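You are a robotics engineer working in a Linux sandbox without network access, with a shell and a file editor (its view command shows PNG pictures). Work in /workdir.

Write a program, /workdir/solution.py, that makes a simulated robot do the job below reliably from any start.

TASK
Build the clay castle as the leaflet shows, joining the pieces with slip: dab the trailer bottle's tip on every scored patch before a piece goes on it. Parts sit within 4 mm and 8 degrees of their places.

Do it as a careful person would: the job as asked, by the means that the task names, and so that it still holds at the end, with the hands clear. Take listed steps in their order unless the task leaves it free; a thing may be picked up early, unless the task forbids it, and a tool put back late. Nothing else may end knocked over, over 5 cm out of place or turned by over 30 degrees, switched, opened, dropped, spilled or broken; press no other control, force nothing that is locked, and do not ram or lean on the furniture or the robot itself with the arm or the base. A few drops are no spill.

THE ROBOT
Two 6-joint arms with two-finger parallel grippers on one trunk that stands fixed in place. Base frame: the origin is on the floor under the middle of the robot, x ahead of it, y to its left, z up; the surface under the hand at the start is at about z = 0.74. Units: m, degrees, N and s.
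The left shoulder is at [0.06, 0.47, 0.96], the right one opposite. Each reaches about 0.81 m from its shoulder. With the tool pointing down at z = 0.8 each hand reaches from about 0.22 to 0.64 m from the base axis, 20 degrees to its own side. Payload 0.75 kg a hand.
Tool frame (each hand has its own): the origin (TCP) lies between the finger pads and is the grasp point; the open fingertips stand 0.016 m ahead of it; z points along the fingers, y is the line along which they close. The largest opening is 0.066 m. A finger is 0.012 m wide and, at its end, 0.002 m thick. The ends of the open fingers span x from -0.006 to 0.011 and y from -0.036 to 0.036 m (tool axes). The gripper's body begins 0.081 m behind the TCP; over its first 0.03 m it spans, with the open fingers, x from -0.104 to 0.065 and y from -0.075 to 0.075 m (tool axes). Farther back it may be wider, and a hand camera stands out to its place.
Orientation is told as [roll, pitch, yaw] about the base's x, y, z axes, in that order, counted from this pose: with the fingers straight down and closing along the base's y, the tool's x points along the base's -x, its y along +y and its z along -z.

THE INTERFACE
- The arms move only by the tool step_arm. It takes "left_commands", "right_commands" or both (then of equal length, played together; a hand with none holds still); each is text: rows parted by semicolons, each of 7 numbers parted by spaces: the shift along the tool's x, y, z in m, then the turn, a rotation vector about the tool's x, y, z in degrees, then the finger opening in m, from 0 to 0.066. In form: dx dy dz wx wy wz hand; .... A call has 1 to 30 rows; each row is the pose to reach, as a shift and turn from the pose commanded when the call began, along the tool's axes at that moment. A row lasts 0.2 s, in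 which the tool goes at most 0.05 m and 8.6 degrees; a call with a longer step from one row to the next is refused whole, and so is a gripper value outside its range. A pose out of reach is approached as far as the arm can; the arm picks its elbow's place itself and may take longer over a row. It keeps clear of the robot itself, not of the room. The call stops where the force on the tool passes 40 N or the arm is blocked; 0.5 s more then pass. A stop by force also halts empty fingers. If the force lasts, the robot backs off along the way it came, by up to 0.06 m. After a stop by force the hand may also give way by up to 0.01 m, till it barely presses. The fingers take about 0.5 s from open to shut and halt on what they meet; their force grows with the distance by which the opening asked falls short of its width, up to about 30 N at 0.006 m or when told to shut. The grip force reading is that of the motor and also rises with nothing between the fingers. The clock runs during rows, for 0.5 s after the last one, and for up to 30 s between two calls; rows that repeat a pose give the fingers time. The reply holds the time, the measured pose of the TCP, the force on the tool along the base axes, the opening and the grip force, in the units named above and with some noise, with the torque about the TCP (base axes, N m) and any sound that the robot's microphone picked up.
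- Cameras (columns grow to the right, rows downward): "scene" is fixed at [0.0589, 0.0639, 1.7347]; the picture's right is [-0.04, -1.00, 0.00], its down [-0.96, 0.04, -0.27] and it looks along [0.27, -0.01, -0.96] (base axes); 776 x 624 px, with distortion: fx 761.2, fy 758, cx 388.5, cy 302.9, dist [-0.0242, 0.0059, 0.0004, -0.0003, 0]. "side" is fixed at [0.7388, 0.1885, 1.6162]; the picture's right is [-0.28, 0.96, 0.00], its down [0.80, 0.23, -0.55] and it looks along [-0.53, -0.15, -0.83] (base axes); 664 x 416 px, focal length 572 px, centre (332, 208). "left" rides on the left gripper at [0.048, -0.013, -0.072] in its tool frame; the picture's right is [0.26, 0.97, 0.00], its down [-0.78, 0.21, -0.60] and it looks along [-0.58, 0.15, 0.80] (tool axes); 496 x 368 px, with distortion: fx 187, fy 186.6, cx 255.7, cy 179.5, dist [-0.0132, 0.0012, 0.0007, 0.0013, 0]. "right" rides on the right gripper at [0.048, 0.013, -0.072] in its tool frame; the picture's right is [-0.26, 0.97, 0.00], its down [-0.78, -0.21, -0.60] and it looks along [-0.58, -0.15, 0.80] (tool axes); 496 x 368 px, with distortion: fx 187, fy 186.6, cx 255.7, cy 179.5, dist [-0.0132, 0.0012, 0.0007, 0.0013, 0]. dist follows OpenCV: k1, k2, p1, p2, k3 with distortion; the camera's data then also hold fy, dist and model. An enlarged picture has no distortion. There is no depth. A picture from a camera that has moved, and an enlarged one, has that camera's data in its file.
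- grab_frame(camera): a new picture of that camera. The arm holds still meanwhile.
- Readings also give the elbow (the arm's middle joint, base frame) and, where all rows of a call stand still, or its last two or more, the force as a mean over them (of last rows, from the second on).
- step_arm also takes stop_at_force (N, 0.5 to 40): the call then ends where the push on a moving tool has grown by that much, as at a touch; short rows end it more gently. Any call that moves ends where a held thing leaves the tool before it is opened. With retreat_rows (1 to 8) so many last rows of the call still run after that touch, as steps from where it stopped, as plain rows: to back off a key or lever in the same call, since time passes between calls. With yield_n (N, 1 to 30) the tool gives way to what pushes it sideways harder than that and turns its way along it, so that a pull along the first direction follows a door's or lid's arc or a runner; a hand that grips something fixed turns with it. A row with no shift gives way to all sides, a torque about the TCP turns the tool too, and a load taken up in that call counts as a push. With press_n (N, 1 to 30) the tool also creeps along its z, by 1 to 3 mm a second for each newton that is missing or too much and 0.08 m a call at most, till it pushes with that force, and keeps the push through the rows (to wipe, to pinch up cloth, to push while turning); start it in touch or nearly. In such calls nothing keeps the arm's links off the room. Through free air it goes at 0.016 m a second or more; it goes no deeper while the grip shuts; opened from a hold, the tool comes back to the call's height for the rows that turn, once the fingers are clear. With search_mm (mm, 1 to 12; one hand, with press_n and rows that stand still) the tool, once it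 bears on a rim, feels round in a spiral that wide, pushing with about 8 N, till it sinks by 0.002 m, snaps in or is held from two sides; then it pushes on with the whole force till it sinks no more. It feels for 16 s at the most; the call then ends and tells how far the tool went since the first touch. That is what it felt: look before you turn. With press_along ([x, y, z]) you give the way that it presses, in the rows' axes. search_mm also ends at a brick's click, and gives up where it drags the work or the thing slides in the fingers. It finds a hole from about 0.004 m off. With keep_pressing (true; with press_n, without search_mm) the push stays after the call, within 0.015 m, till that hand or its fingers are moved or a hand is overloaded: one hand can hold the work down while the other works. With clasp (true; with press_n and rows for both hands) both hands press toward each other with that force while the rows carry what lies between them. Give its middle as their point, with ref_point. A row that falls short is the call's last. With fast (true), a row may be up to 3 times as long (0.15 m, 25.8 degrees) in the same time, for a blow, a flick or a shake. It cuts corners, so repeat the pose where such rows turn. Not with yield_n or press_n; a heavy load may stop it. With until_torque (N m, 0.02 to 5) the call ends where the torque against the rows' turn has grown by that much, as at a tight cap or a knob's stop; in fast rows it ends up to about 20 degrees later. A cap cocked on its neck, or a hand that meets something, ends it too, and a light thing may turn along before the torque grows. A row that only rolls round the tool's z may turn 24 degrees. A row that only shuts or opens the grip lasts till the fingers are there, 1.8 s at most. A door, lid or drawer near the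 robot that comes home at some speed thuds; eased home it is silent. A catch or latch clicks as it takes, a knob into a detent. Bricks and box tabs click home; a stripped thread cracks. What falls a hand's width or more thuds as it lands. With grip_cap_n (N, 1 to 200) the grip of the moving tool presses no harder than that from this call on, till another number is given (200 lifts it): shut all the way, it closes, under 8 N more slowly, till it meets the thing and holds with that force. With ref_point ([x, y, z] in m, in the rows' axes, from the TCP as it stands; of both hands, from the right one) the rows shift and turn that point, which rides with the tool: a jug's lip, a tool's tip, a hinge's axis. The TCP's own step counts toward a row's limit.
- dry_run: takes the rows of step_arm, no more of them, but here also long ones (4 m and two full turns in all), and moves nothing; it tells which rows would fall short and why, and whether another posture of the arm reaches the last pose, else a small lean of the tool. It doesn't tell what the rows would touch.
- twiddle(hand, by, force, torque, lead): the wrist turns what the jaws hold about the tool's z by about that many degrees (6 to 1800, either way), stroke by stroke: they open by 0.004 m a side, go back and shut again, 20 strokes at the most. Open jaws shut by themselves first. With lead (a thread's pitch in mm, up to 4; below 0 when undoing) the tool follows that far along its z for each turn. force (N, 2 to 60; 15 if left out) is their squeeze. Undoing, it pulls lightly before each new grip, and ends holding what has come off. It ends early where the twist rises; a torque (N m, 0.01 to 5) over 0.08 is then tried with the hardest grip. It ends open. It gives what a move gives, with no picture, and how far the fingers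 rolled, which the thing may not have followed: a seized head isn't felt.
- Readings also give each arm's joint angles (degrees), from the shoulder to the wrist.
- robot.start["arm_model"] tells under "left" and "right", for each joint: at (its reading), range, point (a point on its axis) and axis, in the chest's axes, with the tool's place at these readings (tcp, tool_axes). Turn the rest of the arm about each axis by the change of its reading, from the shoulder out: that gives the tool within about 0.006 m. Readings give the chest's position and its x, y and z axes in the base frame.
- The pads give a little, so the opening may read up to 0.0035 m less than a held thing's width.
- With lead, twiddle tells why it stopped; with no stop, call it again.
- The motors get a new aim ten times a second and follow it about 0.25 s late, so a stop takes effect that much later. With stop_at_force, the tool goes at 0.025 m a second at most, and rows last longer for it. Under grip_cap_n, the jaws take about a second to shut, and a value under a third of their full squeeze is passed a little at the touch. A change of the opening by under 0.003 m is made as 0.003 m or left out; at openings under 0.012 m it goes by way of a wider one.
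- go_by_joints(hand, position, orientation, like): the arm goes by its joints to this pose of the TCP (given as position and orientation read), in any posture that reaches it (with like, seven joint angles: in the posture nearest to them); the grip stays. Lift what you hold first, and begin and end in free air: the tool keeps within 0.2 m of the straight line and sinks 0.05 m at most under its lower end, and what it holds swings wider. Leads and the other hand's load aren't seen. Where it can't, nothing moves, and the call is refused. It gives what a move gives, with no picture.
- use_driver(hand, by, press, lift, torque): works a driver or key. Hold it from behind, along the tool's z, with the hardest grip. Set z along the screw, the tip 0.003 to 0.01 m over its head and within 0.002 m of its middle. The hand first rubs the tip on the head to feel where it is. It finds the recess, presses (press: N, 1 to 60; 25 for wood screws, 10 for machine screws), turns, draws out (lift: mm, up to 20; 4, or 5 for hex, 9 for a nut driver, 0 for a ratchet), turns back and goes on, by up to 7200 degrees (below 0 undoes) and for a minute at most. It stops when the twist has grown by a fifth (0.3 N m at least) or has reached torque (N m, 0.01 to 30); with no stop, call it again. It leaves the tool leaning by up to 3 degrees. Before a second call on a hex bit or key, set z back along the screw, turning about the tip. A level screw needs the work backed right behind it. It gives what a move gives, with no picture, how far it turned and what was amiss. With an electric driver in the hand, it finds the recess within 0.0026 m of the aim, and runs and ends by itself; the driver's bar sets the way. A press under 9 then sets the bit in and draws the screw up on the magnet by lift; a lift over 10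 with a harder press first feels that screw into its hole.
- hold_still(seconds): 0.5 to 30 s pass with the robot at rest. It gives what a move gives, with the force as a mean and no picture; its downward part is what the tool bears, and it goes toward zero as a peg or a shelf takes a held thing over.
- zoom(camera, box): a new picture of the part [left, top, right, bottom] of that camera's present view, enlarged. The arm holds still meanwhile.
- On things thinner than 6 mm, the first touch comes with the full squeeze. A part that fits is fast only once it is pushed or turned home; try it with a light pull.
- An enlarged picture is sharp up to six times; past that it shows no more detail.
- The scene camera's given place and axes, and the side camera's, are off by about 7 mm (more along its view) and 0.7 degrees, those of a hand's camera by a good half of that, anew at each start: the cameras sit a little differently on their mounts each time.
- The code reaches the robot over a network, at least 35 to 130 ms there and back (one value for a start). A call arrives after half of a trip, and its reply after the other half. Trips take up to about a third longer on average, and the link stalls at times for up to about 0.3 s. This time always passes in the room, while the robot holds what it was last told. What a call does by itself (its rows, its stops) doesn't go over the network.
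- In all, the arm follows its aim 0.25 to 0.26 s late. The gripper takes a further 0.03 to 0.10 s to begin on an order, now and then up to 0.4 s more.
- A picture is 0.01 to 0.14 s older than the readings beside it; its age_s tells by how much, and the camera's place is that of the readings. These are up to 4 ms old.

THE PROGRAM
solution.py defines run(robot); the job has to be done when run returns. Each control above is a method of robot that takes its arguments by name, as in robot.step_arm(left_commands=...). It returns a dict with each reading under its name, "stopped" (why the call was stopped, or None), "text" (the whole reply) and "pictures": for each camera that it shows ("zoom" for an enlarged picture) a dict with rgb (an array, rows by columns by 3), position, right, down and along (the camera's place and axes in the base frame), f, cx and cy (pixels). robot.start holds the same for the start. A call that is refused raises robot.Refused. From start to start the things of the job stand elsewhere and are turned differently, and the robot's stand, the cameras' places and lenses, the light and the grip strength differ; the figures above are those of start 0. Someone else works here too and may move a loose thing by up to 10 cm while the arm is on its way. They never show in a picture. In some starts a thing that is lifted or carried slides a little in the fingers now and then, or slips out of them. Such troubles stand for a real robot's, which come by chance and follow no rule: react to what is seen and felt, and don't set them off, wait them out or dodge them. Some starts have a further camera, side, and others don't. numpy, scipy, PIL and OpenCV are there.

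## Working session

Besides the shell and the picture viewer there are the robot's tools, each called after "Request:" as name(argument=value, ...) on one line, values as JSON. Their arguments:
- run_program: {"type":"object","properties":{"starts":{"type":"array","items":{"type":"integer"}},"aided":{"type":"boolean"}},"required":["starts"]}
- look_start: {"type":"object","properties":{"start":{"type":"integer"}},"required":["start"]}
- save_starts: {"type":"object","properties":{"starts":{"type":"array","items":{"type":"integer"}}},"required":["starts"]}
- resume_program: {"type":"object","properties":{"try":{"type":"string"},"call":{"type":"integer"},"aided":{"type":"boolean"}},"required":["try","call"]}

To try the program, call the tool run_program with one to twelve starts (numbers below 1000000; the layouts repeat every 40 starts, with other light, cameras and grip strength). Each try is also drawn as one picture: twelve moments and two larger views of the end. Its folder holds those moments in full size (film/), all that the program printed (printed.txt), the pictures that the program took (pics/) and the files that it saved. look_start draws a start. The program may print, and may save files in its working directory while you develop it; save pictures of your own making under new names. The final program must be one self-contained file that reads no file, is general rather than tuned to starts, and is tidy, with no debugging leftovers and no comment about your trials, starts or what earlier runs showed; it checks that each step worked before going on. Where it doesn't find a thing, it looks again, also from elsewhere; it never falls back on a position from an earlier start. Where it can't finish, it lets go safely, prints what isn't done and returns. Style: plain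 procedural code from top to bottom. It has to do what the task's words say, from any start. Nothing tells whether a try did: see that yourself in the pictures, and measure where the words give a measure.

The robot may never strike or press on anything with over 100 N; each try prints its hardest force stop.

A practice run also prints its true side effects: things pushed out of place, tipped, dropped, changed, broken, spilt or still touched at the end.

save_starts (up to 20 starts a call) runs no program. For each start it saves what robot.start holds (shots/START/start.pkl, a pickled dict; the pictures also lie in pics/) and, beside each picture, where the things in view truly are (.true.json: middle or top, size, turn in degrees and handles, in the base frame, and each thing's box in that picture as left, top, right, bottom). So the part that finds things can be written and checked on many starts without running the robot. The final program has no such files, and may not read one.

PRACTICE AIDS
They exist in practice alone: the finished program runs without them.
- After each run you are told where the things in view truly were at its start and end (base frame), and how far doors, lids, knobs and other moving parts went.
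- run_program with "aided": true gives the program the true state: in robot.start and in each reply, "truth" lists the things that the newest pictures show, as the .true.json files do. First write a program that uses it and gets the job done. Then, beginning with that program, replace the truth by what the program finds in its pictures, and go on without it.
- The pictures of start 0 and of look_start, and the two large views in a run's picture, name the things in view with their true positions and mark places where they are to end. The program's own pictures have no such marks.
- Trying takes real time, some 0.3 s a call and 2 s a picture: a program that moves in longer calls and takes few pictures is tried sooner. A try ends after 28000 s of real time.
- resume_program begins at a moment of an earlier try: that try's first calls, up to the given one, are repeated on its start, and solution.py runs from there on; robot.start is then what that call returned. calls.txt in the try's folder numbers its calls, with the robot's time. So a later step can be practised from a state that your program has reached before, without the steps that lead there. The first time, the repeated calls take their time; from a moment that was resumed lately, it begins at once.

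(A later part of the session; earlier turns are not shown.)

Request:
run_program(starts=[7049,7059,7200,7201,7202,7203,7204,7205,7206,7207,7208,7209], aided=false)

```text
start 7049: the program ran to its end; ended at 1058 s after 558 calls; force stops 0; side effects: none; picture: runs/083_start7049/film.png
truly, at the start (base frame, m): castle floor middle [0.538, 0.031, 0.753], turned -76.0 degrees; gate wall middle [0.473, 0.22, 0.776], turned -90.0 degrees; window wall middle [0.545, 0.205, 0.776], turned -90.0 degrees; short wall middle [0.639, 0.294, 0.763], turned 5.0 degrees; round tower middle [0.537, 0.349, 0.783], turned -112.0 degrees; cone roof middle [0.377, -0.149, 0.769], turned -77.0 degrees; short wall middle [0.369, 0.165, 0.776], turned 134.0 degrees; round tower middle [0.364, 0.22, 0.783], turned -42.0 degrees; cone roof middle [0.389, -0.26, 0.769], turned 74.0 degrees; battlement roof middle [0.525, -0.148, 0.758], turned -90.0 degrees; square turret middle [0.437, 0.112, 0.762], turned -109.0 degrees; pyramid spire middle [0.369, 0.074, 0.765], turned 154.0 degrees; slip trailer bottle middle [0.495, -0.255, 0.829], turned -90.0 degrees; clay pieces board middle [0.465, 0.03, 0.744], turned -90.0 degrees; wire scoring tool middle [0.619, 0.309, 0.746], turned -86.0 degrees; trailer stand middle [0.495, -0.255, 0.786], turned -90.0 degrees
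truly, at the end (base frame, m): castle floor middle [0.536, 0.031, 0.753], turned -76.0 degrees; gate wall middle [0.521, 0.029, 0.786], turned 104.0 degrees; window wall middle [0.565, 0.038, 0.786], turned -75.0 degrees; short wall middle [0.552, -0.002, 0.786], turned -166.0 degrees; round tower middle [0.56, -0.033, 0.794], turned 115.0 degrees; cone roof middle [0.526, 0.099, 0.849], turned -94.0 degrees; short wall middle [0.534, 0.069, 0.786], turned 13.0 degrees; round tower middle [0.526, 0.1, 0.793], turned 167.0 degrees; cone roof middle [0.559, -0.035, 0.85], turned -167.0 degrees; battlement roof middle [0.541, 0.033, 0.824], turned -76.0 degrees; square turret middle [0.54, 0.033, 0.839], turned 103.0 degrees; pyramid spire middle [0.542, 0.032, 0.87], turned -166.0 degrees; slip trailer bottle middle [0.491, -0.258, 0.829], turned -89.0 degrees; slip brush middle [0.618, 0.52, 0.746], turned -93.0 degrees; black engobe brush middle [0.618, 0.75, 0.746], turned -88.0 degrees; trailer stand middle [0.491, -0.257, 0.786], turned -90.0 degrees

start 7059: the program ran to its end; ended at 1507 s after 697 calls; force stops 0; side effects: none; picture: runs/083_start7059/film.png
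truly, at the start (base frame, m): castle floor middle [0.518, -0.136, 0.753], turned -93.0 degrees; gate wall middle [0.473, 0.07, 0.776], turned -90.0 degrees; window wall middle [0.545, 0.055, 0.776], turned -90.0 degrees; short wall middle [0.609, -0.001, 0.769], turned -178.0 degrees; round tower middle [0.412, 0.101, 0.783], turned -37.0 degrees; cone roof middle [0.409, -0.342, 0.769], turned 107.0 degrees; short wall middle [0.35, 0.013, 0.776], turned -98.0 degrees; round tower middle [0.615, 0.19, 0.768], turned -26.0 degrees; cone roof middle [0.36, -0.409, 0.769], turned -105.0 degrees; battlement roof middle [0.509, -0.305, 0.758], turned -89.0 degrees; square turret middle [0.364, 0.237, 0.754], turned 164.0 degrees; pyramid spire middle [0.381, -0.094, 0.765], turned -155.0 degrees; slip trailer bottle middle [0.495, -0.405, 0.829], turned -90.0 degrees; trailer stand middle [0.495, -0.405, 0.786], turned -90.0 degrees; clay pieces board middle [0.465, -0.12, 0.744], turned -90.0 degrees; castle leaflet middle [0.722, -0.14, 0.873], turned -90.0 degrees
truly, at the end (base frame, m): castle floor middle [0.517, -0.136, 0.753], turned -93.0 degrees; gate wall middle [0.502, -0.134, 0.786], turned -92.0 degrees; window wall middle [0.546, -0.138, 0.786], turned -93.0 degrees; short wall middle [0.525, -0.099, 0.786], turned 177.0 degrees; round tower middle [0.527, -0.069, 0.794], turned -144.0 degrees; cone roof middle [0.527, -0.068, 0.849], turned 180.0 degrees; short wall middle [0.522, -0.173, 0.786], turned -4.0 degrees; round tower middle [0.521, -0.204, 0.794], turned 71.0 degrees; cone roof middle [0.521, -0.205, 0.849], turned -138.0 degrees; battlement roof middle [0.524, -0.137, 0.823], turned 87.0 degrees; square turret middle [0.524, -0.137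, 0.838], turned 87.0 degrees; pyramid spire middle [0.523, -0.138, 0.869], turned -93.0 degrees; slip trailer bottle middle [0.494, -0.404, 0.829], turned -89.0 degrees; trailer stand middle [0.493, -0.405, 0.786], turned -90.0 degrees; black engobe brush middle [0.618, 0.6, 0.746], turned -88.0 degrees
88 s: the turret is not where it seemed to lie
201 s: the fingers did not close on the short wall
506 s: the right hand lost its hold

start 7200: the program ran to its end; ended at 1016 s after 529 calls; force stops 0; side effects: none; picture: runs/083_start7200/film.png
truly, at the start (base frame, m): castle floor middle [0.365, 0.042, 0.753], turned 0.0 degrees; gate wall middle [0.323, 0.17, 0.776], turned -90.0 degrees; window wall middle [0.395, 0.155, 0.776], turned -90.0 degrees; short wall middle [0.362, 0.317, 0.767], turned 2.0 degrees; round tower middle [0.368, 0.259, 0.783], turned -143.0 degrees; cone roof middle [0.278, -0.085, 0.769], turned -125.0 degrees; short wall middle [0.423, 0.227, 0.776], turned 91.0 degrees; round tower middle [0.29, 0.304, 0.783], turned 139.0 degrees; cone roof middle [0.256, -0.302, 0.769], turned 139.0 degrees; battlement roof middle [0.356, -0.194, 0.758], turned 7.0 degrees; square turret middle [0.221, 0.057, 0.762], turned -169.0 degrees; pyramid spire middle [0.209, -0.015, 0.765], turned -13.0 degrees; clay pieces board middle [0.315, -0.02, 0.744], turned -90.0 degrees; wire scoring tool middle [0.473, 0.259, 0.746], turned -86.0 degrees; wooden spoon middle [0.512, 0.4, 0.747], turned -89.0 degrees; castle leaflet middle [0.572, -0.04, 0.873], turned -90.0 degrees
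truly, at the end (base frame, m): castle floor middle [0.363, 0.044, 0.753], turned 0.0 degrees; gate wall middle [0.365, 0.026, 0.786], turned -180.0 degrees; window wall middle [0.362, 0.073, 0.787], turned 180.0 degrees; short wall middle [0.399, 0.05, 0.786], turned -90.0 degrees; round tower middle [0.294, 0.05, 0.793], turned 142.0 degrees; cone roof middle [0.293, 0.051, 0.849], turned 139.0 degrees; short wall middle [0.325, 0.05, 0.786], turned 90.0 degrees; round tower middle [0.432, 0.05, 0.793], turned -84.0 degrees; cone roof middle [0.433, 0.05, 0.849], turned 154.0 degrees; battlement roof middle [0.362, 0.05, 0.824], turned 180.0 degrees; square turret middle [0.363, 0.05, 0.838], turned 180.0 degrees; pyramid spire middle [0.361, 0.051, 0.869], turned -90.0 degrees; black engobe brush middle [0.468, 0.7, 0.746], turned -88.0 degrees; slip trailer bottle middle [0.342, -0.305, 0.829], turned -90.0 degrees; slip brush middle [0.468, 0.47, 0.746], turned -93.0 degrees; trailer stand middle [0.343, -0.305, 0.786], turned -90.0 degrees

start 7201: the program ran to its end; ended at 964 s after 514 calls; force stops 0; side effects: none; picture: runs/083_start7201/film.png
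truly, at the start (base frame, m): castle floor middle [0.526, -0.135, 0.753], turned -90.0 degrees; gate wall middle [0.481, 0.055, 0.776], turned -90.0 degrees; window wall middle [0.553, 0.04, 0.776], turned -90.0 degrees; short wall middle [0.542, 0.105, 0.776], turned 178.0 degrees; round tower middle [0.508, 0.187, 0.783], turned -54.0 degrees; cone roof middle [0.412, -0.27, 0.769], turned -90.0 degrees; short wall middle [0.565, 0.161, 0.776], turned 30.0 degrees; round tower middle [0.399, 0.107, 0.783], turned -91.0 degrees; cone roof middle [0.371, -0.344, 0.769], turned -165.0 degrees; battlement roof middle [0.488, -0.306, 0.758], turned 93.0 degrees; square turret middle [0.442, -0.077, 0.762], turned -34.0 degrees; pyramid spire middle [0.42, -0.147, 0.765], turned 19.0 degrees; slip trailer bottle middle [0.502, -0.42, 0.829], turned -90.0 degrees; trailer stand middle [0.502, -0.42, 0.786], turned -90.0 degrees; clay pieces board middle [0.473, -0.135, 0.744], turned -90.0 degrees; castle leaflet middle [0.716, -0.174, 0.873], turned -90.0 degrees
truly, at the end (base frame, m): castle floor middle [0.526, -0.135, 0.753], turned -90.0 degrees; gate wall middle [0.512, -0.135, 0.787], turned -90.0 degrees; window wall middle [0.556, -0.135, 0.786], turned -90.0 degrees; short wall middle [0.533, -0.098, 0.786], turned -1.0 degrees; round tower middle [0.532, -0.204, 0.793], turned -56.0 degrees; cone roof middle [0.532, -0.067, 0.85], turned -51.0 degrees; short wall middle [0.534, -0.173, 0.786], turned 0.0 degrees; round tower middle [0.533, -0.067, 0.793], turned 163.0 degrees; cone roof middle [0.533, -0.203, 0.849], turned -137.0 degrees; battlement roof middle [0.533, -0.136, 0.823], turned 90.0 degrees; square turret middle [0.534, -0.136, 0.838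], turned 0.0 degrees; pyramid spire middle [0.534, -0.136, 0.869], turned 89.0 degrees; slip trailer bottle middle [0.501, -0.421, 0.829], turned -89.0 degrees; trailer stand middle [0.501, -0.42, 0.786], turned -91.0 degrees; black engobe brush middle [0.618, 0.6, 0.746], turned -88.0 degrees
truly, parts that move: right table drawer slides from 0 (shut) to 320 (open) mm: 0 at the start, 0 to 0 on the way, 0 at the end

start 7202: the program ran to its end; ended at 956 s after 492 calls; force stops 0; side effects: none; picture: runs/083_start7202/film.png
truly, at the start (base frame, m): castle floor middle [0.418, -0.12, 0.753], turned -90.0 degrees; gate wall middle [0.373, 0.07, 0.776], turned -90.0 degrees; window wall middle [0.445, 0.055, 0.776], turned -90.0 degrees; short wall middle [0.449, 0.14, 0.776], turned 119.0 degrees; round tower middle [0.249, 0.022, 0.783], turned 42.0 degrees; cone roof middle [0.276, -0.233, 0.769], turned 150.0 degrees; short wall middle [0.348, -0.241, 0.776], turned -105.0 degrees; round tower middle [0.274, 0.164, 0.783], turned -46.0 degrees; cone roof middle [0.257, -0.16, 0.769], turned 55.0 degrees; battlement roof middle [0.425, -0.298, 0.758], turned -90.0 degrees; square turret middle [0.496, 0.121, 0.758], turned -90.0 degrees; pyramid spire middle [0.331, -0.094, 0.765], turned 42.0 degrees; slip trailer bottle middle [0.395, -0.405, 0.829], turned -90.0 degrees; trailer stand middle [0.395, -0.405, 0.786], turned -90.0 degrees; clay pieces board middle [0.365, -0.12, 0.744], turned -90.0 degrees; castle leaflet middle [0.622, -0.14, 0.873], turned -90.0 degrees
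truly, at the end (base frame, m): castle floor middle [0.418, -0.12, 0.753], turned -90.0 degrees; gate wall middle [0.401, -0.12, 0.786], turned -90.0 degrees; window wall middle [0.449, -0.119, 0.786], turned -90.0 degrees; short wall middle [0.424, -0.157, 0.786], turned 0.0 degrees; round tower middle [0.424, -0.052, 0.794], turned 101.0 degrees; cone roof middle [0.426, -0.187, 0.849], turned 137.0 degrees; short wall middle [0.427, -0.083, 0.786], turned -1.0 degrees; round tower middle [0.426, -0.187, 0.794], turned -29.0 degrees; cone roof middle [0.425, -0.051, 0.85], turned -19.0 degrees; battlement roof middle [0.425, -0.121, 0.823], turned -90.0 degrees; square turret middle [0.424, -0.118, 0.837], turned 178.0 degrees; pyramid spire middle [0.425, -0.119, 0.869], turned 0.0 degrees; slip trailer bottle middle [0.396, -0.404, 0.829], turned -90.0 degrees; trailer stand middle [0.395, -0.405, 0.786], turned -90.0 degrees; black engobe brush middle [0.518, 0.6, 0.746], turned -88.0 degrees; slip brush middle [0.518, 0.37, 0.746], turned -93.0 degrees

start 7203: the program ran to its end; ended at 916 s after 479 calls; force stops 0; side effects: none; picture: runs/083_start7203/film.png
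truly, at the start (base frame, m): castle floor middle [0.476, -0.177, 0.753], turned -90.0 degrees; gate wall middle [0.432, 0.013, 0.776], turned -90.0 degrees; window wall middle [0.504, -0.002, 0.776], turned -90.0 degrees; short wall middle [0.446, 0.134, 0.776], turned 51.0 degrees; round tower middle [0.32, -0.008, 0.783], turned -97.0 degrees; cone roof middle [0.311, -0.145, 0.769], turned -2.0 degrees; short wall middle [0.38, -0.18, 0.776], turned 119.0 degrees; round tower middle [0.342, 0.087, 0.783], turned 176.0 degrees; cone roof middle [0.33, -0.47, 0.769], turned 34.0 degrees; battlement roof middle [0.338, -0.293, 0.758], turned 90.0 degrees; square turret middle [0.53, -0.31, 0.762], turned -64.0 degrees; pyramid spire middle [0.433, -0.38, 0.765], turned 15.0 degrees; slip trailer bottle middle [0.451, -0.462, 0.829], turned -90.0 degrees; trailer stand middle [0.451, -0.462, 0.786], turned -90.0 degrees; clay pieces board middle [0.422, -0.177, 0.744], turned -90.0 degrees; wire scoring tool middle [0.573, 0.109, 0.746], turned -86.0 degrees
truly, at the end (base frame, m): castle floor middle [0.476, -0.176, 0.753], turned -90.0 degrees; gate wall middle [0.46, -0.176, 0.786], turned -90.0 degrees; window wall middle [0.505, -0.178, 0.786], turned -91.0 degrees; short wall middle [0.482, -0.213, 0.786], turned -1.0 degrees; round tower middle [0.483, -0.108, 0.794], turned -146.0 degrees; cone roof middle [0.484, -0.108, 0.849], turned -2.0 degrees; short wall middle [0.482, -0.139, 0.786], turned 179.0 degrees; round tower middle [0.482, -0.246, 0.794], turned -157.0 degrees; cone roof middle [0.483, -0.245, 0.849], turned 18.0 degrees; battlement roof middle [0.483, -0.178, 0.823], turned 90.0 degrees; square turret middle [0.482, -0.178, 0.838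], turned -90.0 degrees; pyramid spire middle [0.483, -0.177, 0.869], turned 0.0 degrees; slip trailer bottle middle [0.45, -0.461, 0.829], turned -92.0 degrees; trailer stand middle [0.45, -0.462, 0.786], turned -90.0 degrees; black engobe brush middle [0.568, 0.55, 0.746], turned -88.0 degrees

start 7204: the program ran to its end; ended at 1017 s after 536 calls; force stops 0; side effects: none; picture: runs/083_start7204/film.png
truly, at the start (base frame, m): castle floor middle [0.417, -0.135, 0.753], turned -90.0 degrees; gate wall middle [0.372, 0.055, 0.776], turned -90.0 degrees; window wall middle [0.444, 0.04, 0.776], turned -90.0 degrees; short wall middle [0.358, 0.238, 0.744], turned 145.0 degrees; round tower middle [0.476, 0.165, 0.783], turned 74.0 degrees; cone roof middle [0.278, -0.224, 0.769], turned 72.0 degrees; short wall middle [0.342, -0.187, 0.776], turned -148.0 degrees; round tower middle [0.248, -0.006, 0.783], turned 64.0 degrees; cone roof middle [0.268, -0.302, 0.769], turned -65.0 degrees; battlement roof middle [0.395, -0.304, 0.758], turned 178.0 degrees; square turret middle [0.508, -0.342, 0.754], turned 99.0 degrees; pyramid spire middle [0.315, -0.426, 0.765], turned 134.0 degrees; slip trailer bottle middle [0.393, -0.42, 0.829], turned -90.0 degrees; trailer stand middle [0.393, -0.42, 0.786], turned -90.0 degrees; wire scoring tool middle [0.523, 0.159, 0.746], turned -86.0 degrees; clay pieces board middle [0.364, -0.135, 0.744], turned -90.0 degrees
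truly, at the end (base frame, m): castle floor middle [0.418, -0.135, 0.753], turned -90.0 degrees; gate wall middle [0.403, -0.134, 0.786], turned -90.0 degrees; window wall middle [0.447, -0.136, 0.786], turned -91.0 degrees; short wall middle [0.425, -0.172, 0.786], turned 179.0 degrees; round tower middle [0.424, -0.205, 0.794], turned 43.0 degrees; cone roof middle [0.425, -0.066, 0.849], turned 132.0 degrees; short wall middle [0.424, -0.099, 0.786], turned 179.0 degrees; round tower middle [0.425, -0.067, 0.794], turned -79.0 degrees; cone roof middle [0.424, -0.204, 0.85], turned -126.0 degrees; battlement roof middle [0.424, -0.135, 0.824], turned -90.0 degrees; square turret middle [0.424, -0.134, 0.838], turned -1.0 degrees; pyramid spire middle [0.425, -0.135, 0.869], turned 179.0 degrees; slip trailer bottle middle [0.386, -0.423, 0.829], turned -90.0 degrees; trailer stand middle [0.388, -0.422, 0.786], turned -90.0 degrees; black engobe brush middle [0.518, 0.6, 0.746], turned -88.0 degrees; slip brush middle [0.518, 0.37, 0.746], turned -93.0 degrees

start 7205: the program ran to its end; ended at 971 s after 502 calls; force stops 0; side effects: none; picture: runs/083_start7205/film.png
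truly, at the start (base frame, m): castle floor middle [0.438, -0.103, 0.753], turned 88.0 degrees; gate wall middle [0.373, 0.07, 0.776], turned -90.0 degrees; window wall middle [0.445, 0.055, 0.776], turned -90.0 degrees; short wall middle [0.307, -0.157, 0.776], turned -24.0 degrees; round tower middle [0.455, 0.2, 0.783], turned 38.0 degrees; cone roof middle [0.316, -0.207, 0.769], turned 92.0 degrees; short wall middle [0.279, -0.113, 0.776], turned 152.0 degrees; round tower middle [0.321, 0.202, 0.783], turned 31.0 degrees; cone roof middle [0.287, -0.374, 0.769], turned -73.0 degrees; battlement roof middle [0.449, -0.261, 0.758], turned -92.0 degrees; square turret middle [0.343, -0.105, 0.762], turned -178.0 degrees; pyramid spire middle [0.255, -0.028, 0.765], turned -173.0 degrees; slip trailer bottle middle [0.395, -0.405, 0.829], turned -90.0 degrees; trailer stand middle [0.395, -0.405, 0.786], turned -90.0 degrees; clay pieces board middle [0.365, -0.12, 0.744], turned -90.0 degrees; wire scoring tool middle [0.523, 0.159, 0.746], turned -86.0 degrees
truly, at the end (base frame, m): castle floor middle [0.439, -0.103, 0.753], turned 88.0 degrees; gate wall middle [0.455, -0.103, 0.786], turned -92.0 degrees; window wall middle [0.411, -0.101, 0.786], turned -93.0 degrees; short wall middle [0.431, -0.14, 0.786], turned 178.0 degrees; round tower middle [0.428, -0.172, 0.793], turned 5.0 degrees; cone roof middle [0.429, -0.172, 0.849], turned 150.0 degrees; short wall middle [0.434, -0.067, 0.786], turned -3.0 degrees; round tower middle [0.436, -0.036, 0.794], turned -107.0 degrees; cone roof middle [0.436, -0.037, 0.849], turned 31.0 degrees; battlement roof middle [0.433, -0.104, 0.824], turned -92.0 degrees; square turret middle [0.433, -0.103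, 0.838], turned 178.0 degrees; pyramid spire middle [0.433, -0.104, 0.869], turned 178.0 degrees; slip trailer bottle middle [0.394, -0.403, 0.829], turned -91.0 degrees; trailer stand middle [0.392, -0.404, 0.786], turned -90.0 degrees; black engobe brush middle [0.518, 0.6, 0.746], turned -88.0 degrees; slip brush middle [0.518, 0.37, 0.746], turned -93.0 degrees

start 7206: the program ran to its end; ended at 994 s after 506 calls; force stops 0; side effects: none; picture: runs/083_start7206/film.png
truly, at the start (base frame, m): castle floor middle [0.418, -0.02, 0.753], turned -90.0 degrees; gate wall middle [0.373, 0.17, 0.776], turned -90.0 degrees; window wall middle [0.445, 0.155, 0.776], turned -90.0 degrees; short wall middle [0.269, 0.212, 0.776], turned 25.0 degrees; round tower middle [0.422, 0.288, 0.783], turned 136.0 degrees; cone roof middle [0.301, -0.129, 0.769], turned -141.0 degrees; short wall middle [0.292, -0.051, 0.776], turned -66.0 degrees; round tower middle [0.29, 0.272, 0.783], turned 171.0 degrees; cone roof middle [0.29, -0.266, 0.769], turned -104.0 degrees; battlement roof middle [0.404, -0.174, 0.758], turned 96.0 degrees; square turret middle [0.495, 0.115, 0.759], turned -163.0 degrees; pyramid spire middle [0.291, 0.054, 0.765], turned -115.0 degrees; slip trailer bottle middle [0.395, -0.305, 0.829], turned -90.0 degrees; trailer stand middle [0.395, -0.305, 0.786], turned -90.0 degrees; clay pieces board middle [0.365, -0.02, 0.744], turned -90.0 degrees; castle leaflet middle [0.622, -0.04, 0.873], turned -90.0 degrees
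truly, at the end (base frame, m): castle floor middle [0.418, -0.02, 0.753], turned -90.0 degrees; gate wall middle [0.403, -0.021, 0.786], turned 90.0 degrees; window wall middle [0.448, -0.021, 0.786], turned 90.0 degrees; short wall middle [0.426, -0.058, 0.786], turned 179.0 degrees; round tower middle [0.425, 0.048, 0.794], turned -61.0 degrees; cone roof middle [0.425, 0.049, 0.849], turned 176.0 degrees; short wall middle [0.424, 0.019, 0.786], turned 0.0 degrees; round tower middle [0.425, -0.09, 0.793], turned -9.0 degrees; cone roof middle [0.424, -0.088, 0.849], turned -104.0 degrees; battlement roof middle [0.426, -0.021, 0.823], turned 90.0 degrees; square turret middle [0.425, -0.019, 0.838], turned 180.0 degrees; pyramid spire middle [0.424, -0.019, 0.869], turned -180.0 degrees; slip trailer bottle middle [0.395, -0.306, 0.829], turned -89.0 degrees; black engobe brush middle [0.518, 0.7, 0.746], turned -88.0 degrees; slip brush middle [0.518, 0.47, 0.746], turned -93.0 degrees; trailer stand middle [0.395, -0.305, 0.786], turned -90.0 degrees

start 7207: the program ran to its end; ended at 938 s after 517 calls; force stops 0; side effects: none; picture: runs/083_start7207/film.png
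truly, at the start (base frame, m): castle floor middle [0.419, -0.07, 0.753], turned -90.0 degrees; gate wall middle [0.373, 0.12, 0.776], turned -90.0 degrees; window wall middle [0.445, 0.105, 0.776], turned -90.0 degrees; short wall middle [0.266, -0.047, 0.776], turned 63.0 degrees; round tower middle [0.258, 0.25, 0.783], turned -80.0 degrees; cone roof middle [0.344, -0.212, 0.769], turned -11.0 degrees; short wall middle [0.391, 0.047, 0.776], turned 175.0 degrees; round tower middle [0.475, 0.205, 0.783], turned -34.0 degrees; cone roof middle [0.256, -0.263, 0.769], turned -90.0 degrees; battlement roof middle [0.425, -0.248, 0.758], turned -90.0 degrees; square turret middle [0.311, 0.144, 0.762], turned -61.0 degrees; pyramid spire middle [0.361, -0.283, 0.765], turned 3.0 degrees; slip trailer bottle middle [0.395, -0.355, 0.829], turned -90.0 degrees; trailer stand middle [0.395, -0.355, 0.786], turned -90.0 degrees; clay pieces board middle [0.365, -0.07, 0.744], turned -90.0 degrees; wire scoring tool middle [0.523, 0.209, 0.746], turned -86.0 degrees
truly, at the end (base frame, m): castle floor middle [0.419, -0.07, 0.753], turned -90.0 degrees; gate wall middle [0.403, -0.07, 0.786], turned -90.0 degrees; window wall middle [0.447, -0.071, 0.786], turned -90.0 degrees; short wall middle [0.426, -0.107, 0.786], turned 0.0 degrees; round tower middle [0.425, -0.14, 0.794], turned 145.0 degrees; cone roof middle [0.425, 0.0, 0.849], turned -40.0 degrees; short wall middle [0.425, -0.033, 0.786], turned 179.0 degrees; round tower middle [0.425, -0.001, 0.794], turned -36.0 degrees; cone roof middle [0.426, -0.139, 0.849], turned -149.0 degrees; battlement roof middle [0.425, -0.07, 0.823], turned -90.0 degrees; square turret middle [0.425, -0.069, 0.838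], turned -1.0 degrees; pyramid spire middle [0.425, -0.07, 0.869], turned 90.0 degrees; slip trailer bottle middle [0.394, -0.353, 0.829], turned -91.0 degrees; black engobe brush middle [0.518, 0.65, 0.746], turned -88.0 degrees; trailer stand middle [0.393, -0.354, 0.786], turned -89.0 degrees; slip brush middle [0.518, 0.42, 0.746], turned -93.0 degrees
401 s: the roof is not where the right hand expected it

start 7208: the program ran to its end; ended at 1002 s after 525 calls; force stops 0; side effects: none; picture: runs/083_start7208/film.png
truly, at the start (base frame, m): castle floor middle [0.518, -0.052, 0.753], turned -90.0 degrees; gate wall middle [0.472, 0.138, 0.776], turned -90.0 degrees; window wall middle [0.544, 0.123, 0.776], turned -90.0 degrees; short wall middle [0.419, 0.2, 0.776], turned 86.0 degrees; round tower middle [0.626, 0.246, 0.768], turned 59.0 degrees; cone roof middle [0.405, -0.188, 0.769], turned -90.0 degrees; short wall middle [0.408, 0.048, 0.776], turned 40.0 degrees; round tower middle [0.471, 0.218, 0.783], turned -13.0 degrees; cone roof middle [0.406, -0.268, 0.769], turned -90.0 degrees; battlement roof middle [0.544, -0.242, 0.758], turned -70.0 degrees; square turret middle [0.367, -0.32, 0.762], turned 96.0 degrees; pyramid spire middle [0.376, -0.052, 0.765], turned 135.0 degrees; clay pieces board middle [0.465, -0.052, 0.744], turned -90.0 degrees; slip trailer bottle middle [0.496, -0.337, 0.829], turned -90.0 degrees; trailer stand middle [0.496, -0.337, 0.786], turned -90.0 degrees; castle leaflet middle [0.722, -0.09, 0.873], turned -90.0 degrees
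truly, at the end (base frame, m): castle floor middle [0.519, -0.052, 0.753], turned -90.0 degrees; gate wall middle [0.503, -0.053, 0.786], turned 90.0 degrees; window wall middle [0.547, -0.052, 0.786], turned -90.0 degrees; short wall middle [0.526, -0.089, 0.786], turned 0.0 degrees; round tower middle [0.526, -0.119, 0.793], turned -99.0 degrees; cone roof middle [0.526, 0.016, 0.849], turned -77.0 degrees; short wall middle [0.525, -0.016, 0.786], turned 0.0 degrees; round tower middle [0.525, 0.017, 0.793], turned -148.0 degrees; cone roof middle [0.526, -0.119, 0.849], turned 74.0 degrees; battlement roof middle [0.526, -0.053, 0.823], turned 90.0 degrees; square turret middle [0.526, -0.053, 0.838], turned 90.0 degrees; pyramid spire middle [0.526, -0.052, 0.869], turned 180.0 degrees; slip trailer bottle middle [0.494, -0.339, 0.829], turned -90.0 degrees; trailer stand middle [0.494, -0.338, 0.786], turned -90.0 degrees; black engobe brush middle [0.618, 0.65, 0.746], turned -88.0 degrees; slip brush middle [0.618, 0.42, 0.746], turned -92.0 degrees

start 7209: the program ran to its end; ended at 1039 s after 561 calls; force stops 0; side effects: none; picture: runs/083_start7209/film.png
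truly, at the start (base frame, m): castle floor middle [0.538, 0.031, 0.753], turned -76.0 degrees; gate wall middle [0.473, 0.22, 0.776], turned -90.0 degrees; window wall middle [0.545, 0.205, 0.776], turned -90.0 degrees; short wall middle [0.639, 0.294, 0.763], turned 5.0 degrees; round tower middle [0.537, 0.349, 0.783], turned -112.0 degrees; cone roof middle [0.377, -0.149, 0.769], turned -77.0 degrees; short wall middle [0.369, 0.165, 0.776], turned 134.0 degrees; round tower middle [0.364, 0.22, 0.783], turned -42.0 degrees; cone roof middle [0.389, -0.26, 0.769], turned 74.0 degrees; battlement roof middle [0.525, -0.148, 0.758], turned -90.0 degrees; square turret middle [0.437, 0.112, 0.762], turned -109.0 degrees; pyramid spire middle [0.369, 0.074, 0.765], turned 154.0 degrees; slip trailer bottle middle [0.495, -0.255, 0.829], turned -90.0 degrees; clay pieces board middle [0.465, 0.03, 0.744], turned -90.0 degrees; wire scoring tool middle [0.619, 0.309, 0.746], turned -86.0 degrees; trailer stand middle [0.495, -0.255, 0.786], turned -90.0 degrees
truly, at the end (base frame, m): castle floor middle [0.536, 0.029, 0.753], turned -76.0 degrees; gate wall middle [0.52, 0.026, 0.786], turned 104.0 degrees; window wall middle [0.563, 0.035, 0.786], turned -75.0 degrees; short wall middle [0.55, -0.005, 0.786], turned -166.0 degrees; round tower middle [0.558, -0.036, 0.794], turned 128.0 degrees; cone roof middle [0.525, 0.097, 0.849], turned -92.0 degrees; short wall middle [0.532, 0.066, 0.786], turned 15.0 degrees; round tower middle [0.526, 0.096, 0.794], turned 168.0 degrees; cone roof middle [0.559, -0.036, 0.849], turned 133.0 degrees; battlement roof middle [0.54, 0.031, 0.823], turned -76.0 degrees; square turret middle [0.54, 0.032, 0.838], turned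 104.0 degrees; pyramid spire middle [0.542, 0.031, 0.869], turned -165.0 degrees; slip trailer bottle middle [0.492, -0.256, 0.829], turned -89.0 degrees; slip brush middle [0.618, 0.52, 0.746], turned -93.0 degrees; black engobe brush middle [0.618, 0.75, 0.746], turned -88.0 degrees; trailer stand middle [0.492, -0.256, 0.786], turned -90.0 degrees
```

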